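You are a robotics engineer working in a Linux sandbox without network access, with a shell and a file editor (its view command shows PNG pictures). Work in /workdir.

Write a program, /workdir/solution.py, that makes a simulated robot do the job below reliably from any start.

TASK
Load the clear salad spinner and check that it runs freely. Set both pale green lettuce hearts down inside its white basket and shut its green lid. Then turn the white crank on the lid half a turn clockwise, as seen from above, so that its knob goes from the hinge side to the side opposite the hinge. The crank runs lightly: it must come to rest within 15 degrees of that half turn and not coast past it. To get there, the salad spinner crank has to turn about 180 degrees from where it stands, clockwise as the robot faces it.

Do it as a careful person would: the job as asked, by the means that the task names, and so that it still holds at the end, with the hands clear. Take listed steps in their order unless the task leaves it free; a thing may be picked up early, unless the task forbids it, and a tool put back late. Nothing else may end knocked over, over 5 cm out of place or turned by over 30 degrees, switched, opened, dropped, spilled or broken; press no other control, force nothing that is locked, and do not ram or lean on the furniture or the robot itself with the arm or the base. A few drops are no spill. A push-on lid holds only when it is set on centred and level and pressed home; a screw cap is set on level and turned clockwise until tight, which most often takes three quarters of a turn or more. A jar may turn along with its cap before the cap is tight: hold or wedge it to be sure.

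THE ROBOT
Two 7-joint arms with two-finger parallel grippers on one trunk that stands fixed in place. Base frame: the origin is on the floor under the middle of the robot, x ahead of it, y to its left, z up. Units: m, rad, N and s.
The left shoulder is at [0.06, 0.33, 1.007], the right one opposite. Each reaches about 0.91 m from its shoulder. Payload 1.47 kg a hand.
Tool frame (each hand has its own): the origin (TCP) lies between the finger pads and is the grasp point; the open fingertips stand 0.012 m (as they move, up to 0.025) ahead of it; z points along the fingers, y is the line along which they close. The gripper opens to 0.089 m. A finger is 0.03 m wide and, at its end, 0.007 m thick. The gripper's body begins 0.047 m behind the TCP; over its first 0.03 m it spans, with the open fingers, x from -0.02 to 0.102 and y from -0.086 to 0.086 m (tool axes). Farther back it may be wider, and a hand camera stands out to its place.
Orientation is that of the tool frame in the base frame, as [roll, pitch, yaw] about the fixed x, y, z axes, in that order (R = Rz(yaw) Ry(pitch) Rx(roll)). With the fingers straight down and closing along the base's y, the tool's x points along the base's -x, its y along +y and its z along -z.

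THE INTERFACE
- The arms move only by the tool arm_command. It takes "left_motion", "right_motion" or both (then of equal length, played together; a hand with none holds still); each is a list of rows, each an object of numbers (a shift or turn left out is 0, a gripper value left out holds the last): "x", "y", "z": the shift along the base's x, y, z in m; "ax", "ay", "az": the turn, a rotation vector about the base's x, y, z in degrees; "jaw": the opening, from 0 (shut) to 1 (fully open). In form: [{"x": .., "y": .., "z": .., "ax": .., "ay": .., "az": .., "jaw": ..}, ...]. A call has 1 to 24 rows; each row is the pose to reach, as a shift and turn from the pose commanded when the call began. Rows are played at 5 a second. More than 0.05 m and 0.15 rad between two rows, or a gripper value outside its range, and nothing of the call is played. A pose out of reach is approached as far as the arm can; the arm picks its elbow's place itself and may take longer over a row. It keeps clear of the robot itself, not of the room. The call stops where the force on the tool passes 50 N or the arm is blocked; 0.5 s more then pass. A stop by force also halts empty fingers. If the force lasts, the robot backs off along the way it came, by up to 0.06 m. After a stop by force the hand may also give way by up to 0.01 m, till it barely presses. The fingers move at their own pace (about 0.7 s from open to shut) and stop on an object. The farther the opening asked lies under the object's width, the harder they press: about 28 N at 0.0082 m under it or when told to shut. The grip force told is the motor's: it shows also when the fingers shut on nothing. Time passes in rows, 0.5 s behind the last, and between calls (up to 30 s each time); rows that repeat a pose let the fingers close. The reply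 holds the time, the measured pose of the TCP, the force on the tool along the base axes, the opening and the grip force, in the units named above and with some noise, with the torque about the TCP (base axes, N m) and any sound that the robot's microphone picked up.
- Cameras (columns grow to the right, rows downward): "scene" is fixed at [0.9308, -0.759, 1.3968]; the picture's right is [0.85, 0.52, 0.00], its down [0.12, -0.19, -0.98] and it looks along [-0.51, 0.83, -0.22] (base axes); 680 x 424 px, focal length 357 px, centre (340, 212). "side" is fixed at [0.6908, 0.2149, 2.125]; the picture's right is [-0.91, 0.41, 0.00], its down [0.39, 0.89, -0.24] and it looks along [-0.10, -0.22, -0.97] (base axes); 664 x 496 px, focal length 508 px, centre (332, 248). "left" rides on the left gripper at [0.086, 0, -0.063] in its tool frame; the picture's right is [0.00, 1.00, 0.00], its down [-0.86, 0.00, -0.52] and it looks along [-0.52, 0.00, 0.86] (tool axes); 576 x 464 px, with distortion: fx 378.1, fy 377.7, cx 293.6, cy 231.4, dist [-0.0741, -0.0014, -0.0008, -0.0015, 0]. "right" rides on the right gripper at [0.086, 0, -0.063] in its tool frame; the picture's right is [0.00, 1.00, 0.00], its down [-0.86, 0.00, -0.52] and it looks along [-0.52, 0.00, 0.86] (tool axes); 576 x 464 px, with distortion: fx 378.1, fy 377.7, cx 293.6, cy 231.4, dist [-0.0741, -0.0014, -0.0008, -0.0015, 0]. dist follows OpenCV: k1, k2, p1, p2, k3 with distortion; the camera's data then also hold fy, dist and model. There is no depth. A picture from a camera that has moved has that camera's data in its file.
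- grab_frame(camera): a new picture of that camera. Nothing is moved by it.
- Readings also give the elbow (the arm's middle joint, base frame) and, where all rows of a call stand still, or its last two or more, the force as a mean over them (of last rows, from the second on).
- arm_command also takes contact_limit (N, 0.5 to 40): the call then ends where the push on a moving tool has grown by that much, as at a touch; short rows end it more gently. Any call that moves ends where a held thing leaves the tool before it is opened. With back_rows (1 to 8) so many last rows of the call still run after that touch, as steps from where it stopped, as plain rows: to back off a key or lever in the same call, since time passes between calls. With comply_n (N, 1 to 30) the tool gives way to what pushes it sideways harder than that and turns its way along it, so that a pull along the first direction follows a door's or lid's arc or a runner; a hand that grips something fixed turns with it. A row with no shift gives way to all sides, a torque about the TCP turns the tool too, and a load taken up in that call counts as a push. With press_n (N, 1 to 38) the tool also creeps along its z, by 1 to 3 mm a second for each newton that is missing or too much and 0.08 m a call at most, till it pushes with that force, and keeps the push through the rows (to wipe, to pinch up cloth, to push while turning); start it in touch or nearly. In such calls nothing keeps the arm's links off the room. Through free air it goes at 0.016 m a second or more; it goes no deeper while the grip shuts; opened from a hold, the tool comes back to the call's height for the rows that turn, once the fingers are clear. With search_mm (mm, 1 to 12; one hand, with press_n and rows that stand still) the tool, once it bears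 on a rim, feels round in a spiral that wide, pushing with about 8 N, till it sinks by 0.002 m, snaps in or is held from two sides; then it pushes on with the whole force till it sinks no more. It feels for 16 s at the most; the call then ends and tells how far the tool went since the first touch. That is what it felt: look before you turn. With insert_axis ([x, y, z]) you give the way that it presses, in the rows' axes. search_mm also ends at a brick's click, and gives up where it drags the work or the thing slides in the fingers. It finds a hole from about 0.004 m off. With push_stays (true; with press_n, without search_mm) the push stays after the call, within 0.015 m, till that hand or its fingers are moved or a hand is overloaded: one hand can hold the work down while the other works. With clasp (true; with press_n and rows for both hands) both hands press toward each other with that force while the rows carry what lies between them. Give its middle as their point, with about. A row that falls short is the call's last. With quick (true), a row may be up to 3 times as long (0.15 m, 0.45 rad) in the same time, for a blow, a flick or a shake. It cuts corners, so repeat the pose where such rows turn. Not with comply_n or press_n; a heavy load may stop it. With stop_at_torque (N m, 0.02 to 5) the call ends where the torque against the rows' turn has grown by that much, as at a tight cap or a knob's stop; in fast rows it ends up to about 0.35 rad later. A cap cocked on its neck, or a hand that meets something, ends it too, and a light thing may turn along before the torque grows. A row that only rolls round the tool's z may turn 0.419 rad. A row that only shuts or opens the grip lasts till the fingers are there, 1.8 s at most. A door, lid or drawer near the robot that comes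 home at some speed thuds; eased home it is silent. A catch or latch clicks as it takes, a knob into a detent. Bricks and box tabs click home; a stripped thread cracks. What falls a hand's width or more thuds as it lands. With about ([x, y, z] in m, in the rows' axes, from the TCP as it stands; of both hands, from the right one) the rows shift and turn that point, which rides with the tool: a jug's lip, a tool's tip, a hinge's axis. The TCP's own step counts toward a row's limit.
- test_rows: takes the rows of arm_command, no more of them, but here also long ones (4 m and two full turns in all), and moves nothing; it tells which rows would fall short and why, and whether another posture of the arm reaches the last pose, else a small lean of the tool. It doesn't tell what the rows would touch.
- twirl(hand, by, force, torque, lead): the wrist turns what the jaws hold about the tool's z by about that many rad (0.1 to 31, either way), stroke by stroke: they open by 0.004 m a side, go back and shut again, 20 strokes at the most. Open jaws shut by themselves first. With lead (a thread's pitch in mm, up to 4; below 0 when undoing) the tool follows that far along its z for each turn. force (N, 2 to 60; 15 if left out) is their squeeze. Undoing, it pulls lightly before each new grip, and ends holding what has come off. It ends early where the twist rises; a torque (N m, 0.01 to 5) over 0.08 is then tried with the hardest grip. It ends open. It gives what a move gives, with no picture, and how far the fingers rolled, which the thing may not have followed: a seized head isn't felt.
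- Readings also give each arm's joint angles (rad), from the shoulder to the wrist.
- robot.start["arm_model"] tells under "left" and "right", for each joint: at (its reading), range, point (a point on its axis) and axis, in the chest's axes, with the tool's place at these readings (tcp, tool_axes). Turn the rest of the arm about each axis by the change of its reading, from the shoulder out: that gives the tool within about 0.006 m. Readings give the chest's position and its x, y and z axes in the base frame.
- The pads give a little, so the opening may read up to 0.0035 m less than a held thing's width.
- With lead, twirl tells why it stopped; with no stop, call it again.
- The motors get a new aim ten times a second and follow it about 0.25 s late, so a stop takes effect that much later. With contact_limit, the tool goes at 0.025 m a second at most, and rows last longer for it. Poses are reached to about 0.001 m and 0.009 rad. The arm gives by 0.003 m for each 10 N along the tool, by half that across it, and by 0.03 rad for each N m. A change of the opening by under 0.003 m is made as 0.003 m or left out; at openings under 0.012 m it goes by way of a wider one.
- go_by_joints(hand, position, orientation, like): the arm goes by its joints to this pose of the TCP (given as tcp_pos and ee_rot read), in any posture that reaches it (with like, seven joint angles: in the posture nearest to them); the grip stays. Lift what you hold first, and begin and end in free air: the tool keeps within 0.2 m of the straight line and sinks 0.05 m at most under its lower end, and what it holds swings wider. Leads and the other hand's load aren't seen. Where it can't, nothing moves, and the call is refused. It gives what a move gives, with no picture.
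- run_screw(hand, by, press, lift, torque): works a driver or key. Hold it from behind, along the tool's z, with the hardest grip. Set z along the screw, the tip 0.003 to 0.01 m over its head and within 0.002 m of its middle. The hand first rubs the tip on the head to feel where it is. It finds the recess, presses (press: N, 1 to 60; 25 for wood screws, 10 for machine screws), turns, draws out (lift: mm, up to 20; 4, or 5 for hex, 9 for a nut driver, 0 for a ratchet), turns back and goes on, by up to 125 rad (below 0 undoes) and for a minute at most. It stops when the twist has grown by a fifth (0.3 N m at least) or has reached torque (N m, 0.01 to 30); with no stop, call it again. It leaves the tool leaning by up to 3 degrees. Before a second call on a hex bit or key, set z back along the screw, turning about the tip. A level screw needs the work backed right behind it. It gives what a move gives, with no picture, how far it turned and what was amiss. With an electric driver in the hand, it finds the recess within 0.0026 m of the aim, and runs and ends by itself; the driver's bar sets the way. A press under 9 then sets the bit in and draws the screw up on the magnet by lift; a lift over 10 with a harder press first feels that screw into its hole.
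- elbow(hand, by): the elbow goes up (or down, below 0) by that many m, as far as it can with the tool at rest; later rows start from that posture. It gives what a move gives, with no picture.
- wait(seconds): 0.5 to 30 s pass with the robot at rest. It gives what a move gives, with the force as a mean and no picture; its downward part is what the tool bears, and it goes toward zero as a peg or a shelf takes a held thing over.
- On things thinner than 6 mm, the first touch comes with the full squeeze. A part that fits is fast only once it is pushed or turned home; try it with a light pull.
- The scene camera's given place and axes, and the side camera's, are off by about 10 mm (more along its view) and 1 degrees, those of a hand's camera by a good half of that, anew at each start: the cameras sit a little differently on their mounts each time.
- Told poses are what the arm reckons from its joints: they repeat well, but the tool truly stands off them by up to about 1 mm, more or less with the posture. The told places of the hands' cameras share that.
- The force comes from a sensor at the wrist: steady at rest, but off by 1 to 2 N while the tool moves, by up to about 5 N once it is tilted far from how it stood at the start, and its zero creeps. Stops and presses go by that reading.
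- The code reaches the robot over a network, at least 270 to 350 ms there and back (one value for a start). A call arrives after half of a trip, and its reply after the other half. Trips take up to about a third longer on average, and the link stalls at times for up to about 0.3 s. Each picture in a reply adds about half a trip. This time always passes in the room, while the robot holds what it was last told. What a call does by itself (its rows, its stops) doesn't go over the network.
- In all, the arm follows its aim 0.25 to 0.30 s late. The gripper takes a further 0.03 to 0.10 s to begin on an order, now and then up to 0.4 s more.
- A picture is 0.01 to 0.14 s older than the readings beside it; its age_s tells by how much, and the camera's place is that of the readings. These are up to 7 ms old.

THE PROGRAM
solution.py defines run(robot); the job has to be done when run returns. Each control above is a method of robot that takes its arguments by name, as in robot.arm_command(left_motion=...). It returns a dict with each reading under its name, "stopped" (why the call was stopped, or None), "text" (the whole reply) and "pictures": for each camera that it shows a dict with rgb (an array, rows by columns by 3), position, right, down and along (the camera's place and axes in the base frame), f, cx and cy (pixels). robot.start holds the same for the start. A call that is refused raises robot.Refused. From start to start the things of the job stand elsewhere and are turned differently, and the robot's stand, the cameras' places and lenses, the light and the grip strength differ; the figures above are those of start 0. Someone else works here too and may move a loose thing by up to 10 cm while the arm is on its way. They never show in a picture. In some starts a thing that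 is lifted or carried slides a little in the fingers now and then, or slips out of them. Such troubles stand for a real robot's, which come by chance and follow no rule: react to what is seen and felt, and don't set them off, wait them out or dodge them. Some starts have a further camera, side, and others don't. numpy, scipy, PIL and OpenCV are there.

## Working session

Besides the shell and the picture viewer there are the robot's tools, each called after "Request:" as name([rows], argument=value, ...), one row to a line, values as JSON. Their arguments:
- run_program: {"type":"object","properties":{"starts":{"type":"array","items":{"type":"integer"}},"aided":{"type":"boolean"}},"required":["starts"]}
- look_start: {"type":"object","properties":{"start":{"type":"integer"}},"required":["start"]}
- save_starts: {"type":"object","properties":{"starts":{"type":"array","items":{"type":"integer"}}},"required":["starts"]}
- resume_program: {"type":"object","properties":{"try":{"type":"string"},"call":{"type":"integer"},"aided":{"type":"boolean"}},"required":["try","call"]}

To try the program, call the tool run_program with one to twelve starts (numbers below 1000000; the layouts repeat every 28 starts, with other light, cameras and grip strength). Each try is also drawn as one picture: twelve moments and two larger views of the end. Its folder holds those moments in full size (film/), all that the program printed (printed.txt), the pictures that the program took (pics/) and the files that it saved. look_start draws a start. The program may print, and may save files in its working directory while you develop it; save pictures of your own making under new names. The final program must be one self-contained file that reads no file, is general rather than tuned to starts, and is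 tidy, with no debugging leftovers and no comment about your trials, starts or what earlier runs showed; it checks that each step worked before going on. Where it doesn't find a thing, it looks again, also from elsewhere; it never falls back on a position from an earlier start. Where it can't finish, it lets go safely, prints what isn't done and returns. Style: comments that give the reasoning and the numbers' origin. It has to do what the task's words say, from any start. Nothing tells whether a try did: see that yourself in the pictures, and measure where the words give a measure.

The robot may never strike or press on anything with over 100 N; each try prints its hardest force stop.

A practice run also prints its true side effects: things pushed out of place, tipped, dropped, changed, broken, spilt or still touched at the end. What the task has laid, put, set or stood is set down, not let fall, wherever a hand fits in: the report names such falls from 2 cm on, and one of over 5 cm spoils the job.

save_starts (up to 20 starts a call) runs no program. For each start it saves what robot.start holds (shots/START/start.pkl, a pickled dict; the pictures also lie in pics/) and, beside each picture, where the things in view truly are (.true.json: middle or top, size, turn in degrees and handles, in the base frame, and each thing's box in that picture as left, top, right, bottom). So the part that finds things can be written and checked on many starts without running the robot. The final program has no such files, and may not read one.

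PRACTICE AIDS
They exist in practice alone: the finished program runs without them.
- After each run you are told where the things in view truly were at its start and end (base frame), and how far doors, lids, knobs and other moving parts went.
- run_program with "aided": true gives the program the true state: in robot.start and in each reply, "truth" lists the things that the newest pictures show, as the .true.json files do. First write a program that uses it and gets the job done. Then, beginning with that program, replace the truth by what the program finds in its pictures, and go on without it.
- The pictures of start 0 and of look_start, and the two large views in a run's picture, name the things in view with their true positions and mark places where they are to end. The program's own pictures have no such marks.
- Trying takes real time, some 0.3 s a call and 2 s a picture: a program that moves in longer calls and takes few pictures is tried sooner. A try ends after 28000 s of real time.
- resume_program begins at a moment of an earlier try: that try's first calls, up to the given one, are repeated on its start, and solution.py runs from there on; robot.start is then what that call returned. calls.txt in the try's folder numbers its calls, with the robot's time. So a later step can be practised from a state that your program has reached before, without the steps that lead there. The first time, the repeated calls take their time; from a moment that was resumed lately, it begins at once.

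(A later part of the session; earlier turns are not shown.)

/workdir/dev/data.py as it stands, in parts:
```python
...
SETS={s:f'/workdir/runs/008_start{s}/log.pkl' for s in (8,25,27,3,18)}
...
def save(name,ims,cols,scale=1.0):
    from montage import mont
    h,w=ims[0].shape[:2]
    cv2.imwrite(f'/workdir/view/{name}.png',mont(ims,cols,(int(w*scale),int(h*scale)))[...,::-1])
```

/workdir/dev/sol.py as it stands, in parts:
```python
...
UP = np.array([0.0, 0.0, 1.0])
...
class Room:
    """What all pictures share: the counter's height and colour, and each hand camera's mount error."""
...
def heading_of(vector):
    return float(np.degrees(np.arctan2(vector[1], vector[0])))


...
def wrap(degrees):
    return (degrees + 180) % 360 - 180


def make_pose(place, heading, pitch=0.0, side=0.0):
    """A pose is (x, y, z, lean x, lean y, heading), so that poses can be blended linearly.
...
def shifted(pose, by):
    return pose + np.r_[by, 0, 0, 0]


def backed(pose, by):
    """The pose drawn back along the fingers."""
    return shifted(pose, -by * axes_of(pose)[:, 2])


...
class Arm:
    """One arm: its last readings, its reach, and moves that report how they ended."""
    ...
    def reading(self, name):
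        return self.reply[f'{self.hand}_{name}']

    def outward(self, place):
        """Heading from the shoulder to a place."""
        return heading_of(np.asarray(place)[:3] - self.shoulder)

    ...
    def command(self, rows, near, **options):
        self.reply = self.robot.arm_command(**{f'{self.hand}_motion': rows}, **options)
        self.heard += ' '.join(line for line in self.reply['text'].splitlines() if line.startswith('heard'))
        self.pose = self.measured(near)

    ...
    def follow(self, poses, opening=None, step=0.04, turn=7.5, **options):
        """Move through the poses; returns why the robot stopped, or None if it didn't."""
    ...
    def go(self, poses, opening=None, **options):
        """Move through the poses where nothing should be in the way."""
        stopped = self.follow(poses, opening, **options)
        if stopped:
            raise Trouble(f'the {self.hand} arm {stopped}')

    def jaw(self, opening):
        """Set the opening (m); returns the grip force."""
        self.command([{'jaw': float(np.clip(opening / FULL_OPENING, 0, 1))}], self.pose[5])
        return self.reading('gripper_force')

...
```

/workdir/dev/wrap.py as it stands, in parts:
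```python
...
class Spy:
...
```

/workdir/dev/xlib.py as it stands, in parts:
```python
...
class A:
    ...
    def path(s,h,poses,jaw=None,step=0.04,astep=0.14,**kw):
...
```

View /workdir/view/m.png

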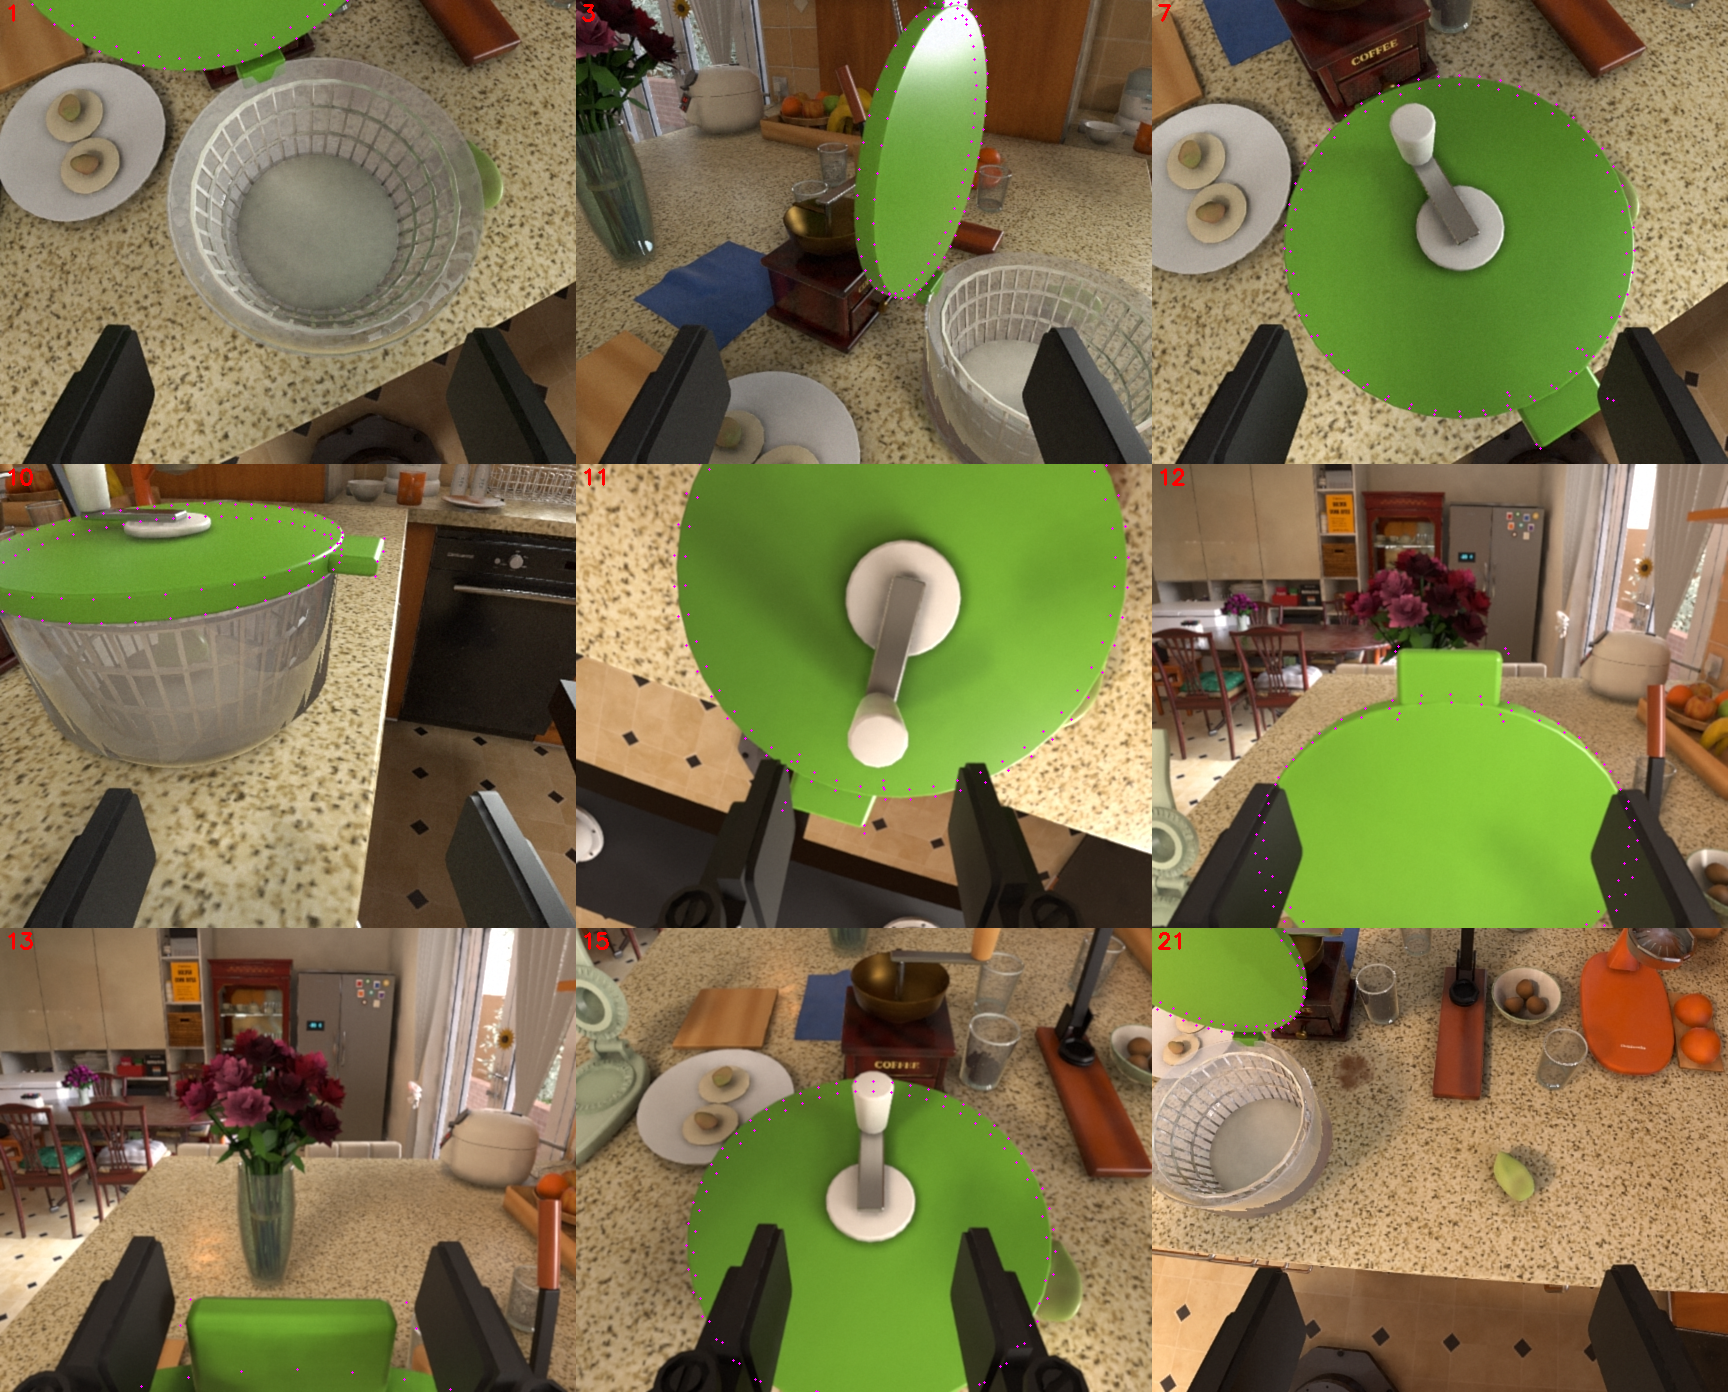

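```bash
cd /workdir
cat > solution.py <<'EOF'
import sys; sys.path.insert(0,'/workdir/dev')
from sol import *
import wrap as W
def run(robot):
    r=W.Spy(robot); room=Room()
    L=[t for t in robot.start['truth'] if t['name']=='salad spinner lid'][0]
    P=np.array(L['pivot']); u=np.cross(L['axis'],UP); az=heading_of(u)
    a=Arm(r,room,'right' if P[1]<0.01 else 'left')
    a.go([make_pose(a.shoulder+[0.27,0,0.33],np.clip(a.pose[5],-90,90)),a.home])
    def st(tag):
        q=robot.grab_frame(camera=a.hand)
        t=[t for t in q.get('truth',[]) if 'spinner lid' in t['name']]
        print(tag,[(x['now'],x['pivot']) for x in t],a.reading('ft_force'),a.reading('gripper_force'),a.heard)
    def pose(th,r=0.271,n=0.002):
        t=np.radians(th); d=-u*np.cos(t)+UP*np.sin(t); nn=u*np.sin(t)+UP*np.cos(t)
        return backed(make_pose(P+r*d+n*nn,az,55+45*th/90),0.009)
    a.go([backed(pose(90),0.12),pose(90)],0.076)
    a.jaw(0.053); st('gripped')
    for lo,hi in ((75,90),(60,75),(45,60),(30,45),(15,30),(6,15),(3,6),(0,3)):
        s=a.follow([pose(t) for t in np.arange(hi-3,lo-0.1,-3)]); st(lo)
        if s: print(s); return
    a.jaw(0.075); st('open')
    a.go([backed(pose(0),0.07)])
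    C=P-0.128*u
    q=make_pose(C-0.085*u,az,20); q[2]=1.13
    a.go([q],0); q[2]=1.06; a.follow([q],contact_limit=10); st('pressed')
    q[2]=1.2; a.go([q]); st('end')
EOF
```

```text
(no output)
```

Request:
run_program(starts=[0,20], aided=true)

```text
start 0: the program ran to its end; ended at 26 s after 15 calls; force stops 0; side effects: none; picture: runs/012_start0/film.png
truly, at the start (base frame, m): lettuce heart middle [0.534, 0.386, 0.932], turned -85.0 degrees; salad spinner basket inside top [0.65, -0.05, 0.926], turned -90.0 degrees; lettuce heart middle [0.631, -0.226, 0.93], turned 162.0 degrees; salad spinner lid middle [0.782, -0.05, 1.172], turned to 90.0 degrees (shut 0.0, open 100.0); salad spinner crank middle [0.808, -0.05, 1.137], turned to -90.0 degrees (shut 0.0, open 360.0)
truly, at the end (base frame, m): lettuce heart middle [0.534, 0.386, 0.932], turned -85.0 degrees; salad spinner basket inside top [0.642, -0.05, 0.926], turned -90.0 degrees; lettuce heart middle [0.631, -0.226, 0.93], turned 162.0 degrees; salad spinner lid middle [0.638, -0.05, 1.044], turned to -0.0 degrees (shut 0.0, open 100.0); salad spinner crank middle [0.674, -0.051, 1.07], turned to -90.0 degrees (shut 0.0, open 360.0); salad spinner basket middle [0.642, -0.05, 0.958], turned to -0.1 degrees (shut 0.0, open 360.0); salad spinner middle [0.648, -0.05, 0.975], turned -90.0 degrees; coffee mill crank middle [0.93, -0.149, 1.1], turned to 0.0 degrees (shut 0.0, open 360.0); filled dumpling wrapper middle [0.825, 0.15, 0.931], turned -90.0 degrees; coffee mill drawer middle [0.911, -0.08, 0.938], slid to 0.0 (shut 0.0, open 0.075)
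truly, parts that move: salad spinner lid turns from 0 (shut) to 100 (open) degrees: 90 at the start, -0 to 90 on the way, -0 at the end; salad spinner crank turns from 0 (shut) to 360 (open) degrees: -90 at the start, -90 to -90 on the way, -90 at the end; coffee mill crank turns from 0 (shut) to 360 (open) degrees: 0 at the start, 0 to 0 on the way, 0 at the end; salad spinner basket turns from 0 (shut) to 360 (open) degrees: -0 at the start, -0.1 to -0 on the way, -0.1 at the end; coffee mill drawer slides from 0 (shut) to 75 (open) mm: 0 at the start, 0 to 0 on the way, 0 at the end
gripped [(90.0, [0.778, -0.05, 1.04])] [-0.7, -0.6, 0.2] 16.8 
75 [(74.0, [0.778, -0.05, 1.04])] [-1.0, 0.4, 5.4] 16.3 
60 [(57.7, [0.778, -0.05, 1.04])] [-5.2, -1.3, 8.2] 15.9 
45 [(39.6, [0.783, -0.05, 1.04])] [-3.3, -0.7, 1.5] 16.2 
30 [(26.0, [0.774, -0.054, 1.04])] [0.8, -2.3, 0.3] 16.0 
15 [(-0.0, [0.77, -0.051, 1.04])] [-0.6, -1.1, 0.3] 0.0 
stopped in row 3 (right hand): the held thing left the tool; the commanded pose is now the measured one

start 20: the program ran to its end; ended at 27 s after 15 calls; force stops 0; side effects: none; picture: runs/012_start20/film.png
truly, at the start (base frame, m): lettuce heart middle [0.701, -0.172, 0.932], turned 154.0 degrees; salad spinner basket inside top [0.46, -0.46, 0.926], turned -135.0 degrees; lettuce heart middle [0.178, -0.6, 0.93], turned -100.0 degrees; salad spinner lid middle [0.553, -0.553, 1.172], turned to 90.0 degrees (shut 0.0, open 100.0); salad spinner crank middle [0.572, -0.572, 1.137], turned to -90.0 degrees (shut 0.0, open 360.0); salad spinner basket middle [0.46, -0.46, 0.958], turned to -0.0 degrees (shut 0.0, open 360.0); salad spinner middle [0.464, -0.464, 0.975], turned -135.0 degrees
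truly, at the end (base frame, m): lettuce heart middle [0.701, -0.172, 0.932], turned 154.0 degrees; salad spinner basket inside top [0.454, -0.453, 0.926], turned -135.0 degrees; lettuce heart middle [0.178, -0.6, 0.93], turned -100.0 degrees; salad spinner lid middle [0.451, -0.45, 1.044], turned to -0.0 degrees (shut 0.0, open 100.0); salad spinner crank middle [0.476, -0.475, 1.07], turned to -90.0 degrees (shut 0.0, open 360.0); salad spinner basket middle [0.454, -0.453, 0.958], turned to -0.2 degrees (shut 0.0, open 360.0); salad spinner middle [0.458, -0.457, 0.975], turned -135.0 degrees; filled dumpling wrapper middle [0.725, -0.441, 0.931], turned -135.0 degrees; coffee mill crank middle [0.587, -0.728, 1.1], turned to 0.0 degrees (shut 0.0, open 360.0); coffee mill drawer middle [0.623, -0.665, 0.938], slid to 0.0 (shut 0.0, open 0.075)
truly, parts that move: salad spinner lid turns from 0 (shut) to 100 (open) degrees: 90 at the start, -0 to 90 on the way, -0 at the end; salad spinner crank turns from 0 (shut) to 360 (open) degrees: -90 at the start, -90 to -90 on the way, -90 at the end; salad spinner basket turns from 0 (shut) to 360 (open) degrees: -0 at the start, -0.2 to -0 on the way, -0.2 at the end; coffee mill crank turns from 0 (shut) to 360 (open) degrees: 0 at the start, 0 to 0 on the way, 0 at the end; coffee mill drawer slides from 0 (shut) to 75 (open) mm: 0 at the start, 0 to 0 on the way, 0 at the end
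gripped [(90.0, [0.55, -0.55, 1.04])] [-0.8, 0.8, 0.2] 17.7 
75 [(74.3, [0.55, -0.55, 1.04])] [-0.2, 1.1, 3.9] 17.7 
60 [(57.7, [0.551, -0.55, 1.04])] [-3.3, 0.9, 6.1] 18.3 
45 [(40.8, [0.551, -0.55, 1.04])] [-4.1, 0.6, 3.4] 17.6 
30 [(25.5, [0.548, -0.547, 1.04])] [0.7, -1.4, 0.1] 17.8 
15 [(-0.0, [0.545, -0.544, 1.04])] [-0.2, 0.2, -0.1] 0.1 heard: click
stopped in row 4 (right hand): the held thing left the tool; the commanded pose is now the measured one
```

```bash
cd /workdir
python - <<'EOF'
s=open('solution.py').read()
i=s.index('    def pose(th'); j=s.index('    C=P-0.128')
s=s[:i]+'''    def at(th,r,n=0.002):
        t=np.radians(th); d=-u*np.cos(t)+UP*np.sin(t); nn=u*np.sin(t)+UP*np.cos(t)
        return P+r*d+n*nn
    def pose(th): return backed(make_pose(at(th,0.273),az,98+0.65*(90-th)),0.004)
    a.go([backed(pose(90),0.12),pose(90)],0.076)
    a.jaw(0.053); st('gripped')
    for lo,hi in ((75,90),(60,75)):
        s=a.follow([pose(t) for t in np.arange(hi-3,lo-0.1,-3)]); st(lo)
        if s: print(s); return
    a.jaw(0.076); st('open')
    sg=min((1,-1),key=lambda g:abs(az+90*g-a.outward(P)))
    def cage(th): return backed(make_pose(at(th,0.273),az+90*sg,0,-58*sg),0.016)
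    a.go([backed(pose(60),0.08),backed(cage(60),0.08)],0.06); st('pre')
    a.go([cage(60)]); a.jaw(0.030); st('caged')
    for lo,hi in ((45,60),(30,45),(15,30),(6,15),(3,6),(0,3)):
        s=a.follow([cage(t) for t in np.arange(hi-3,lo-0.1,-3)]); st(lo)
        if s: print(s); return
    a.jaw(0.055); st('open')
    a.go([backed(cage(0),0.07)])
'''+s[j:]
s=s.replace("q[2]=1.2; a.go([q]); st('end')","q[2]=1.2; a.go([q]); st('end'); r.save()")
s=s.replace("q=robot.grab_frame","q=r.grab_frame").replace("(x['now'],x['pivot']) for x in t]","(x['now'],x['pivot'][:2]) for x in t]")
open('solution.py','w').write(s)
EOF
```

```text
(no output)
```

Request:
run_program(starts=[27,20], aided=true)

```text
start 27: the program ran to its end; ended at 63 s after 37 calls; force stops 0; side effects: none; picture: runs/013_start27/film.png
truly, at the start (base frame, m): lettuce heart middle [0.666, 0.419, 0.932], turned 61.0 degrees; salad spinner basket inside top [0.7, 0.0, 0.926], turned -90.0 degrees; lettuce heart middle [0.596, -0.466, 0.93], turned 153.0 degrees; salad spinner lid middle [0.832, 0.0, 1.172], turned to 90.0 degrees (shut 0.0, open 100.0); salad spinner crank middle [0.858, 0.0, 1.137], turned to -90.0 degrees (shut 0.0, open 360.0)
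truly, at the end (base frame, m): lettuce heart middle [0.666, 0.419, 0.932], turned 61.0 degrees; salad spinner basket inside top [0.701, 0.0, 0.926], turned -91.0 degrees; lettuce heart middle [0.596, -0.466, 0.93], turned 153.0 degrees; salad spinner lid middle [0.698, 0.001, 1.05], turned to 2.5 degrees (shut 0.0, open 100.0); salad spinner crank middle [0.734, 0.0, 1.075], turned to -90.0 degrees (shut 0.0, open 360.0); salad spinner basket middle [0.701, 0.0, 0.958], turned to 0.1 degrees (shut 0.0, open 360.0); salad spinner middle [0.707, 0.0, 0.975], turned -91.0 degrees; coffee mill crank middle [0.98, -0.099, 1.1], turned to 0.0 degrees (shut 0.0, open 360.0); filled dumpling wrapper middle [0.875, 0.2, 0.931], turned -90.0 degrees; coffee mill drawer middle [0.961, -0.03, 0.938], slid to 0.0 (shut 0.0, open 0.075); hand coffee mill middle [0.98, -0.03, 0.994], turned -90.0 degrees
truly, parts that move: salad spinner lid turns from 0 (shut) to 100 (open) degrees: 90 at the start, 1.7 to 90 on the way, 2.5 at the end; salad spinner crank turns from 0 (shut) to 360 (open) degrees: -90 at the start, -90 to -90 on the way, -90 at the end; coffee mill crank turns from 0 (shut) to 360 (open) degrees: 0 at the start, 0 to 0 on the way, 0 at the end; salad spinner basket turns from 0 (shut) to 360 (open) degrees: -0 at the start, -0 to 0.1 on the way, 0.1 at the end; coffee mill drawer slides from 0 (shut) to 75 (open) mm: 0 at the start, 0 to 0 on the way, 0 at the end; peninsula top drawer slides from 0 (shut) to 408 (open) mm: 0 at the start, 0 to 0 on the way, 0 at the end
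gripped [(90.0, [0.828, 0.0])] [-0.3, -1.6, -0.4] 16.1 
75 [(75.0, [0.828, 0.0])] [0.4, 0.4, 0.9] 17.0 
60 [(59.6, [0.829, -0.002])] [-1.8, 1.2, 1.9] 16.7 
open [(59.6, [0.829, -0.001])] [-0.5, -1.2, -0.7] 0.0 
pre [(58.3, [0.829, -0.001])] [-0.3, -0.4, -0.5] 0.1 
caged [(58.4, [0.829, -0.001])] [-0.8, -0.7, -1.3] 0.1 
45 [(46.0, [0.829, -0.001])] [-0.3, -0.2, -0.7] 0.1 
30 [(27.4, [0.829, -0.001])] [-0.2, -0.6, -0.9] 0.0 
15 [(12.4, [0.829, -0.001])] [-1.3, -0.4, -1.0] 0.9 
6 [(3.5, [0.829, -0.001])] [-0.5, -1.1, -2.5] 0.9 
3 [(2.6, [0.829, -0.001])] [-0.7, -0.7, -0.5] 0.1 
0 [(1.7, [0.829, -0.002])] [-3.6, -1.3, 10.7] 4.2 
open [(2.5, [0.829, -0.002])] [-0.4, -0.5, -1.0] 0.0 
pressed [(2.3, [0.829, -0.002])] [-0.3, 0.0, 2.4] 22.0 
end [(2.5, [0.829, -0.002])] [-0.2, -0.3, -0.3] 22.8

start 20: the program crashed; ended at 30 s after 13 calls; force stops 0; side effects: none; picture: runs/013_start20/film.png
truly, at the start (base frame, m): lettuce heart middle [0.701, -0.172, 0.932], turned 154.0 degrees; salad spinner basket inside top [0.46, -0.46, 0.926], turned -135.0 degrees; lettuce heart middle [0.178, -0.6, 0.93], turned -100.0 degrees; salad spinner lid middle [0.553, -0.553, 1.172], turned to 90.0 degrees (shut 0.0, open 100.0); salad spinner crank middle [0.572, -0.572, 1.137], turned to -90.0 degrees (shut 0.0, open 360.0); salad spinner basket middle [0.46, -0.46, 0.958], turned to -0.0 degrees (shut 0.0, open 360.0); salad spinner middle [0.464, -0.464, 0.975], turned -135.0 degrees
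truly, at the end (base frame, m): lettuce heart middle [0.701, -0.172, 0.932], turned 154.0 degrees; salad spinner basket inside top [0.46, -0.46, 0.926], turned -135.0 degrees; lettuce heart middle [0.178, -0.6, 0.93], turned -100.0 degrees; salad spinner lid middle [0.506, -0.506, 1.156], turned to 59.7 degrees (shut 0.0, open 100.0); salad spinner crank middle [0.534, -0.534, 1.139], turned to -90.0 degrees (shut 0.0, open 360.0); salad spinner basket middle [0.46, -0.46, 0.958], turned to -0.0 degrees (shut 0.0, open 360.0); salad spinner middle [0.464, -0.464, 0.975], turned -135.0 degrees; coffee mill crank middle [0.587, -0.728, 1.1], turned to 0.0 degrees (shut 0.0, open 360.0)
truly, parts that move: salad spinner lid turns from 0 (shut) to 100 (open) degrees: 90 at the start, 59.7 to 90 on the way, 59.7 at the end; salad spinner crank turns from 0 (shut) to 360 (open) degrees: -90 at the start, -90 to -90 on the way, -90 at the end; salad spinner basket turns from 0 (shut) to 360 (open) degrees: -0 at the start, -0 to -0 on the way, -0 at the end; coffee mill crank turns from 0 (shut) to 360 (open) degrees: 0 at the start, 0 to 0 on the way, 0 at the end; coffee mill drawer slides from 0 (shut) to 75 (open) mm: 0 at the start, 0 to 0 on the way, 0 at the end
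gripped [(90.0, [0.55, -0.55])] [0.4, 0.8, 0.2] 18.0 
75 [(74.9, [0.55, -0.55])] [1.0, 1.4, 1.0] 17.9 
60 [(59.8, [0.55, -0.55])] [0.5, 1.1, 2.6] 18.5 
open [(59.7, [0.55, -0.55])] [-0.1, 0.2, 0.2] 0.1 
Traceback (most recent call last):
  File "solution.py", line 26, in run
    a.go([backed(pose(60),0.08),backed(cage(60),0.08)],0.06); st('pre')
    ~~~~^^^^^^^^^^^^^^^^^^^^^^^^^^^^^^^^^^^^^^^^^^^^^^^^^^^^
  File "/workdir/dev/sol.py", line 342, in go
    stopped = self.follow(poses, opening, **options)
  File "/workdir/dev/sol.py", line 337, in follow
    raise Trouble(f'the {self.hand} arm fell short of a pose')
sol.Trouble: the right arm fell short of a pose
```

```bash
cd /workdir; cut -c1-250 runs/013_start20/log.txt; echo; grep -v look runs/013_start27/log.txt | cut -c1-200; tail -12 runs/013_start27/calls.txt
```

```text
1 arm R 15  t 3.9 p [0.3296, -0.3301, 1.3407] F [-0.2, -0.2, -0.1] w 0.0888 0.0 q [0.6, -0.4, -0.3, 1.2, -0.2, 2.1, -1.1]
2 arm R 15  t 7.7 p [0.3306, -0.3299, 1.3599] F [0.3, 0.3, -0.2] w 0.0888 0.1 q [0.2, -0.9, -0.0, 1.9, -0.1, 1.4, 0.1]
3 arm R 19  t 12.5 p [0.549, -0.5488, 1.313] F [-0.3, 0.6, 0.4] w 0.0761 0.1 q [-1.9, -1.0, 0.9, 2.3, -0.6, -0.5, 1.4]
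4 arm R 1  t 13.8 p [0.5484, -0.5488, 1.3125] F [0.4, 0.8, 0.2] w 0.0557 18.0 q [-1.9, -1.0, 0.9, 2.3, -0.6, -0.5, 1.4]
5 look right # 2
6 arm R 5  t 16.4 p [0.4982, -0.498, 1.3036] F [1.0, 1.4, 1.0] w 0.0557 17.9 q [-1.8, -1.3, 0.8, 2.6, -0.4, -0.6, 1.4]
7 look right # 3
8 arm R 5  t 18.9 p [0.4515, -0.4512, 1.2764] F [0.5, 1.1, 2.6] w 0.0557 18.5 q [-1.8, -1.7, 0.9, 2.8, -0.3, -0.7, 1.5]
9 look right # 4
10 arm R 1  t 20.9 p [0.4519, -0.4521, 1.2755] F [-0.1, 0.2, 0.2] w 0.0763 0.1 q [-1.8, -1.7, 0.9, 2.8, -0.3, -0.7, 1.5]
11 look right # 5
12 arm R 12  t 26.3 p [0.3995, -0.3995, 1.2783] F [-0.4, -0.1, -0.1] w 0.0605 0.0 q [-0.6, -0.8, 0.8, 2.3, 1.9, -0.8, -2.1]
13 arm R 11  t 29.2 p [0.3972, -0.3972, 1.3157] F [-0.2, 0.0, 0.1] w 0.0605 0.1 q [1.2, -0.4, -0.5, 1.8, 1.8, -1.7, -3.1] right hand out of reach, approached as far as the arm can: row 9 (row 9: joint 6, 7 at its end (1 is at the sh

1 arm R 16  t 4.0 p [0.33, -0.3302, 1.3407] F [0.2, 0.1, 0.0] w 0.0889 0.1 q [0.6, -0.4, -0.3, 1.2, -0.2, 2.1, -1.1]
2 arm R 15  t 8.0 p [0.33, -0.3299, 1.3604] F [-0.6, -0.5, -0.3] w 0.0889 0.0 q [0.2, -0.9, -0.0, 1.9, -0.1, 1.4, 0.1]
3 arm R 17  t 12.5 p [0.8259, 0.0002, 1.3116] F [-0.8, -1.1, -1.2] w 0.076 0.0 q [-2.3, -1.0, 1.9, 0.8, -0.3, 0.1, 1.2]
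4 arm R 1  t 14.4 p [0.8258, 0.0002, 1.3119] F [-0.3, -1.6, -0.4] w 0.0555 16.1 q [-2.3, -1.0, 1.9, 0.8, -0.3, 0.1, 1.2]
6 arm R 5  t 16.8 p [0.7553, 0.0007, 1.3038] F [0.4, 0.4, 0.9] w 0.0555 17.0 q [-1.9, -1.3, 1.3, 1.4, -0.2, -0.2, 1.5]
8 arm R 5  t 19.2 p [0.6893, -0.0001, 1.2766] F [-1.8, 1.2, 1.9] w 0.0555 16.7 q [-1.7, -1.6, 1.1, 1.8, 0.1, -0.3, 1.7]
10 arm R 1  t 22.2 p [0.6894, 0.0006, 1.2761] F [-0.5, -1.2, -0.7] w 0.0764 0.0 q [-1.7, -1.7, 1.1, 1.8, 0.1, -0.3, 1.7]
12 arm R 11  t 25.9 p [0.617, -0.0014, 1.2777] F [-0.4, -0.6, -1.0] w 0.0604 0.0 q [-1.2, -0.8, 1.3, 1.9, -0.8, -0.0, 0.9]
13 arm R 11  t 29.0 p [0.6112, -0.0008, 1.3284] F [-0.3, -0.4, -0.5] w 0.0604 0.1 q [-1.5, -0.2, 2.0, 1.3, -0.4, 0.9, -0.8]
15 arm R 3  t 31.2 p [0.6798, 0.0005, 1.2862] F [-0.6, -0.4, -0.5] w 0.0604 0.0 q [-1.8, -0.5, 2.1, 1.2, -0.1, 0.8, -1.0]
16 arm R 1  t 32.7 p [0.6797, 0.0003, 1.2857] F [-0.8, -0.7, -1.3] w 0.0304 0.1 q [-1.8, -0.5, 2.1, 1.2, -0.1, 0.8, -1.0]
18 arm R 5  t 35.1 p [0.6226, 0.0, 1.2428] F [-0.3, -0.2, -0.7] w 0.0304 0.1 q [-1.3, -0.2, 1.8, 1.6, -0.5, 0.6, -0.7]
20 arm R 5  t 37.5 p [0.5795, -0.0003, 1.1871] F [-0.2, -0.6, -0.9] w 0.0304 0.0 q [-0.7, -0.2, 1.3, 1.9, -0.8, 0.6, -0.4]
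22 arm R 5  t 39.9 p [0.551, 0.0008, 1.121] F [-1.3, -0.4, -1.0] w 0.0304 0.9 q [-0.6, -0.3, 1.2, 2.1, -0.8, 0.5, -0.3]
24 arm R 3  t 42.7 p [0.5429, 0.0002, 1.0799] F [-0.5, -1.1, -2.5] w 0.0308 0.9 q [-0.7, -0.3, 1.3, 2.2, -0.8, 0.4, -0.2]
26 arm R 1  t 45.2 p [0.5422, 0.0003, 1.0643] F [-0.7, -0.7, -0.5] w 0.0304 0.1 q [-0.8, -0.4, 1.4, 2.2, -0.9, 0.3, -0.1]
28 arm R 1  t 47.0 p [0.5418, -0.0004, 1.057] F [-3.6, -1.3, 10.7] w 0.0319 4.2 q [-0.8, -0.4, 1.4, 2.2, -0.9, 0.3, -0.1]
30 arm R 1  t 50.4 p [0.5421, -0.0005, 1.0606] F [-0.4, -0.5, -1.0] w 0.0547 0.0 q [-0.8, -0.4, 1.4, 2.2, -0.9, 0.3, -0.1]
32 arm R 2  t 52.3 p [0.4813, -0.0007, 1.077] F [-0.6, -0.4, -0.9] w 0.0547 0.1 q [-0.3, -0.4, 1.0, 2.3, -0.7, 0.4, -0.2]
33 arm R 17  t 56.7 p [0.6148, 0.0008, 1.1301] F [-0.6, -0.3, -1.0] w 0.0 22.8 q [0.0, 0.6, 1.0, 1.1, -0.7, 1.4, 0.8]
34 arm R 2 {'contact_limit': 10} t 59.9 p [0.6144, -0.0001, 1.0899] F [-0.3, 0.0, 2.4] w 0.0 22.0 q [-0.1, 0.5, 1.0, 1.3, -0.7, 1.3, 0.9] stopped in row 2 (right hand): the force on the tool changed b
36 arm R 3  t 62.2 p [0.6151, 0.0003, 1.1984] F [-0.2, -0.3, -0.3] w 0.0 22.8 q [0.3, 0.7, 0.9, 0.6, -0.8, 1.7, 0.7]
26 45.2 s arm_command
27 45.6 s grab_frame
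28 47.0 s arm_command
29 47.4 s grab_frame
30 50.4 s arm_command
31 50.7 s grab_frame
32 52.3 s arm_command
33 56.7 s arm_command
34 59.9 s arm_command
35 60.3 s grab_frame
36 62.2 s arm_command
37 62.5 s grab_frame
```

View /workdir/runs/013_start20/film.png

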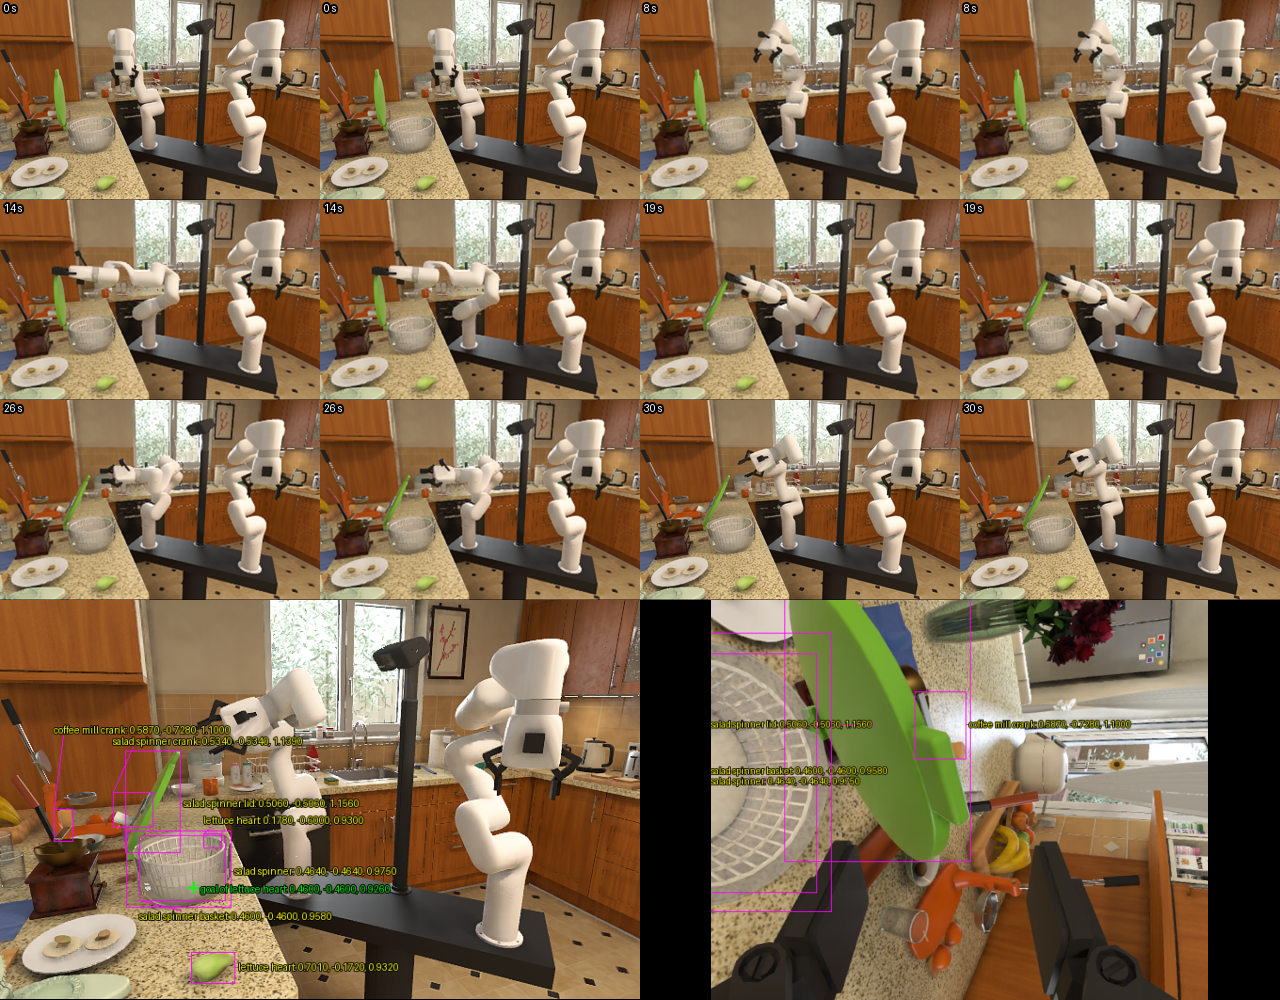

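```bash
cd /workdir && cat > solution.py <<'EOF'
import sys; sys.path.insert(0,'/workdir/dev')
from sol import *
import wrap as W
def run(robot):
    r=W.Spy(robot); room=Room()
    robot.start.setdefault('chest position',[0,0,1.007])
    a=Arm(r,room,'right')
    def st(tag):
        q=r.grab_frame(camera=a.hand)
        t=[t for t in q.get('truth',[]) if 'spinner lid' in t['name']]
        print(tag,[(x['now'],x['pivot']) for x in t],a.pose[:3].round(4),a.reading('ft_force'),a.heard)
    q=make_pose([0.601,0,1.11],20,12)
    a.go([q],0); st('above')
    a.follow([shifted(q,[0,0,-0.04])],contact_limit=3); st('touch')
    for n in (12,16,20,25,30,38):
        a.command([{}]*5 if False else [{'z':0.0}]*5,a.pose[5],press_n=n); st(n); print(a.reply['text'][-300:] if n==12 else '')
        if 'click' in a.heard: break
    a.go([shifted(q,[0,0,0.08])]); st('end'); r.save()
EOF
```

```text
(no output)
```

Request:
resume_program(try="013_start27", call=36, aided=true)

```text
start 27: the program ran to its end; ended at 75 s after 10 calls; force stops 0; side effects: none; picture: runs/014_start27/film.png
truly, at the start (base frame, m): lettuce heart middle [0.666, 0.419, 0.932], turned 61.0 degrees; salad spinner basket inside top [0.7, 0.0, 0.926], turned -90.0 degrees; lettuce heart middle [0.596, -0.466, 0.93], turned 153.0 degrees; salad spinner lid middle [0.832, 0.0, 1.172], turned to 90.0 degrees (shut 0.0, open 100.0); salad spinner crank middle [0.858, 0.0, 1.137], turned to -90.0 degrees (shut 0.0, open 360.0)
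truly, at the end (base frame, m): lettuce heart middle [0.666, 0.419, 0.932], turned 61.0 degrees; salad spinner basket inside top [0.702, 0.001, 0.926], turned -91.0 degrees; lettuce heart middle [0.596, -0.466, 0.93], turned 153.0 degrees; salad spinner lid middle [0.698, 0.001, 1.044], turned to -0.0 degrees (shut 0.0, open 100.0); salad spinner crank middle [0.734, 0.0, 1.07], turned to -90.0 degrees (shut 0.0, open 360.0); salad spinner basket middle [0.702, 0.001, 0.958], turned to 0.1 degrees (shut 0.0, open 360.0); salad spinner middle [0.708, 0.001, 0.975], turned -91.0 degrees; coffee mill crank middle [0.98, -0.099, 1.1], turned to 0.0 degrees (shut 0.0, open 360.0); filled dumpling wrapper middle [0.875, 0.2, 0.931], turned -90.0 degrees; coffee mill drawer middle [0.961, -0.03, 0.938], slid to 0.0 (shut 0.0, open 0.075); hand coffee mill middle [0.98, -0.03, 0.994], turned -90.0 degrees
truly, parts that move: salad spinner lid turns from 0 (shut) to 100 (open) degrees: 90 at the start, -0 to 90 on the way, -0 at the end; salad spinner crank turns from 0 (shut) to 360 (open) degrees: -90 at the start, -90 to -90 on the way, -90 at the end; coffee mill crank turns from 0 (shut) to 360 (open) degrees: 0 at the start, 0 to 0 on the way, 0 at the end; salad spinner basket turns from 0 (shut) to 360 (open) degrees: -0 at the start, -0 to 0.1 on the way, 0.1 at the end; coffee mill drawer slides from 0 (shut) to 75 (open) mm: 0 at the start, 0 to 0 on the way, 0 at the end; peninsula top drawer slides from 0 (shut) to 408 (open) mm: 0 at the start, 0 to 0 on the way, 0 at the end
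above [(2.5, [0.829, -0.002, 1.04])] [6.014e-01 6.000e-04 1.110e+00] [0.2, 0.0, -0.4] 
touch [(2.4, [0.829, -0.002, 1.04])] [ 6.014e-01 -6.000e-04  1.090e+00] [-0.2, 0.3, 0.8] 
12 [(1.8, [0.829, -0.002, 1.04])] [0.6019 0.     1.0874] [-3.5, -2.9, 10.2] 
e: 21.8
right_joint angles: [-0.099, 0.613, 1.066, 1.19, -0.627, 1.435, 0.51]
right_elbow: [0.253, -0.303, 1.2321]
right joints allow a turn about the tool's z of: [2.618, -3.665]
chest position: [-0.0003, -0.0001, 1.0069]
chest axes: [[1.0, 0.0, 0.0003], [0.0, 1.0, 0.0001], [-0.0003, -0.0001, 1.0]]
16 [(-0.0, [0.83, -0.002, 1.04])] [0.6031 0.0011 1.0799] [-2.1, -1.1, 8.8] heard: click

end [(-0.0, [0.83, -0.002, 1.04])] [ 6.0090e-01 -8.0000e-04  1.1818e+00] [-0.1, 0.0, -0.2] heard: click
```

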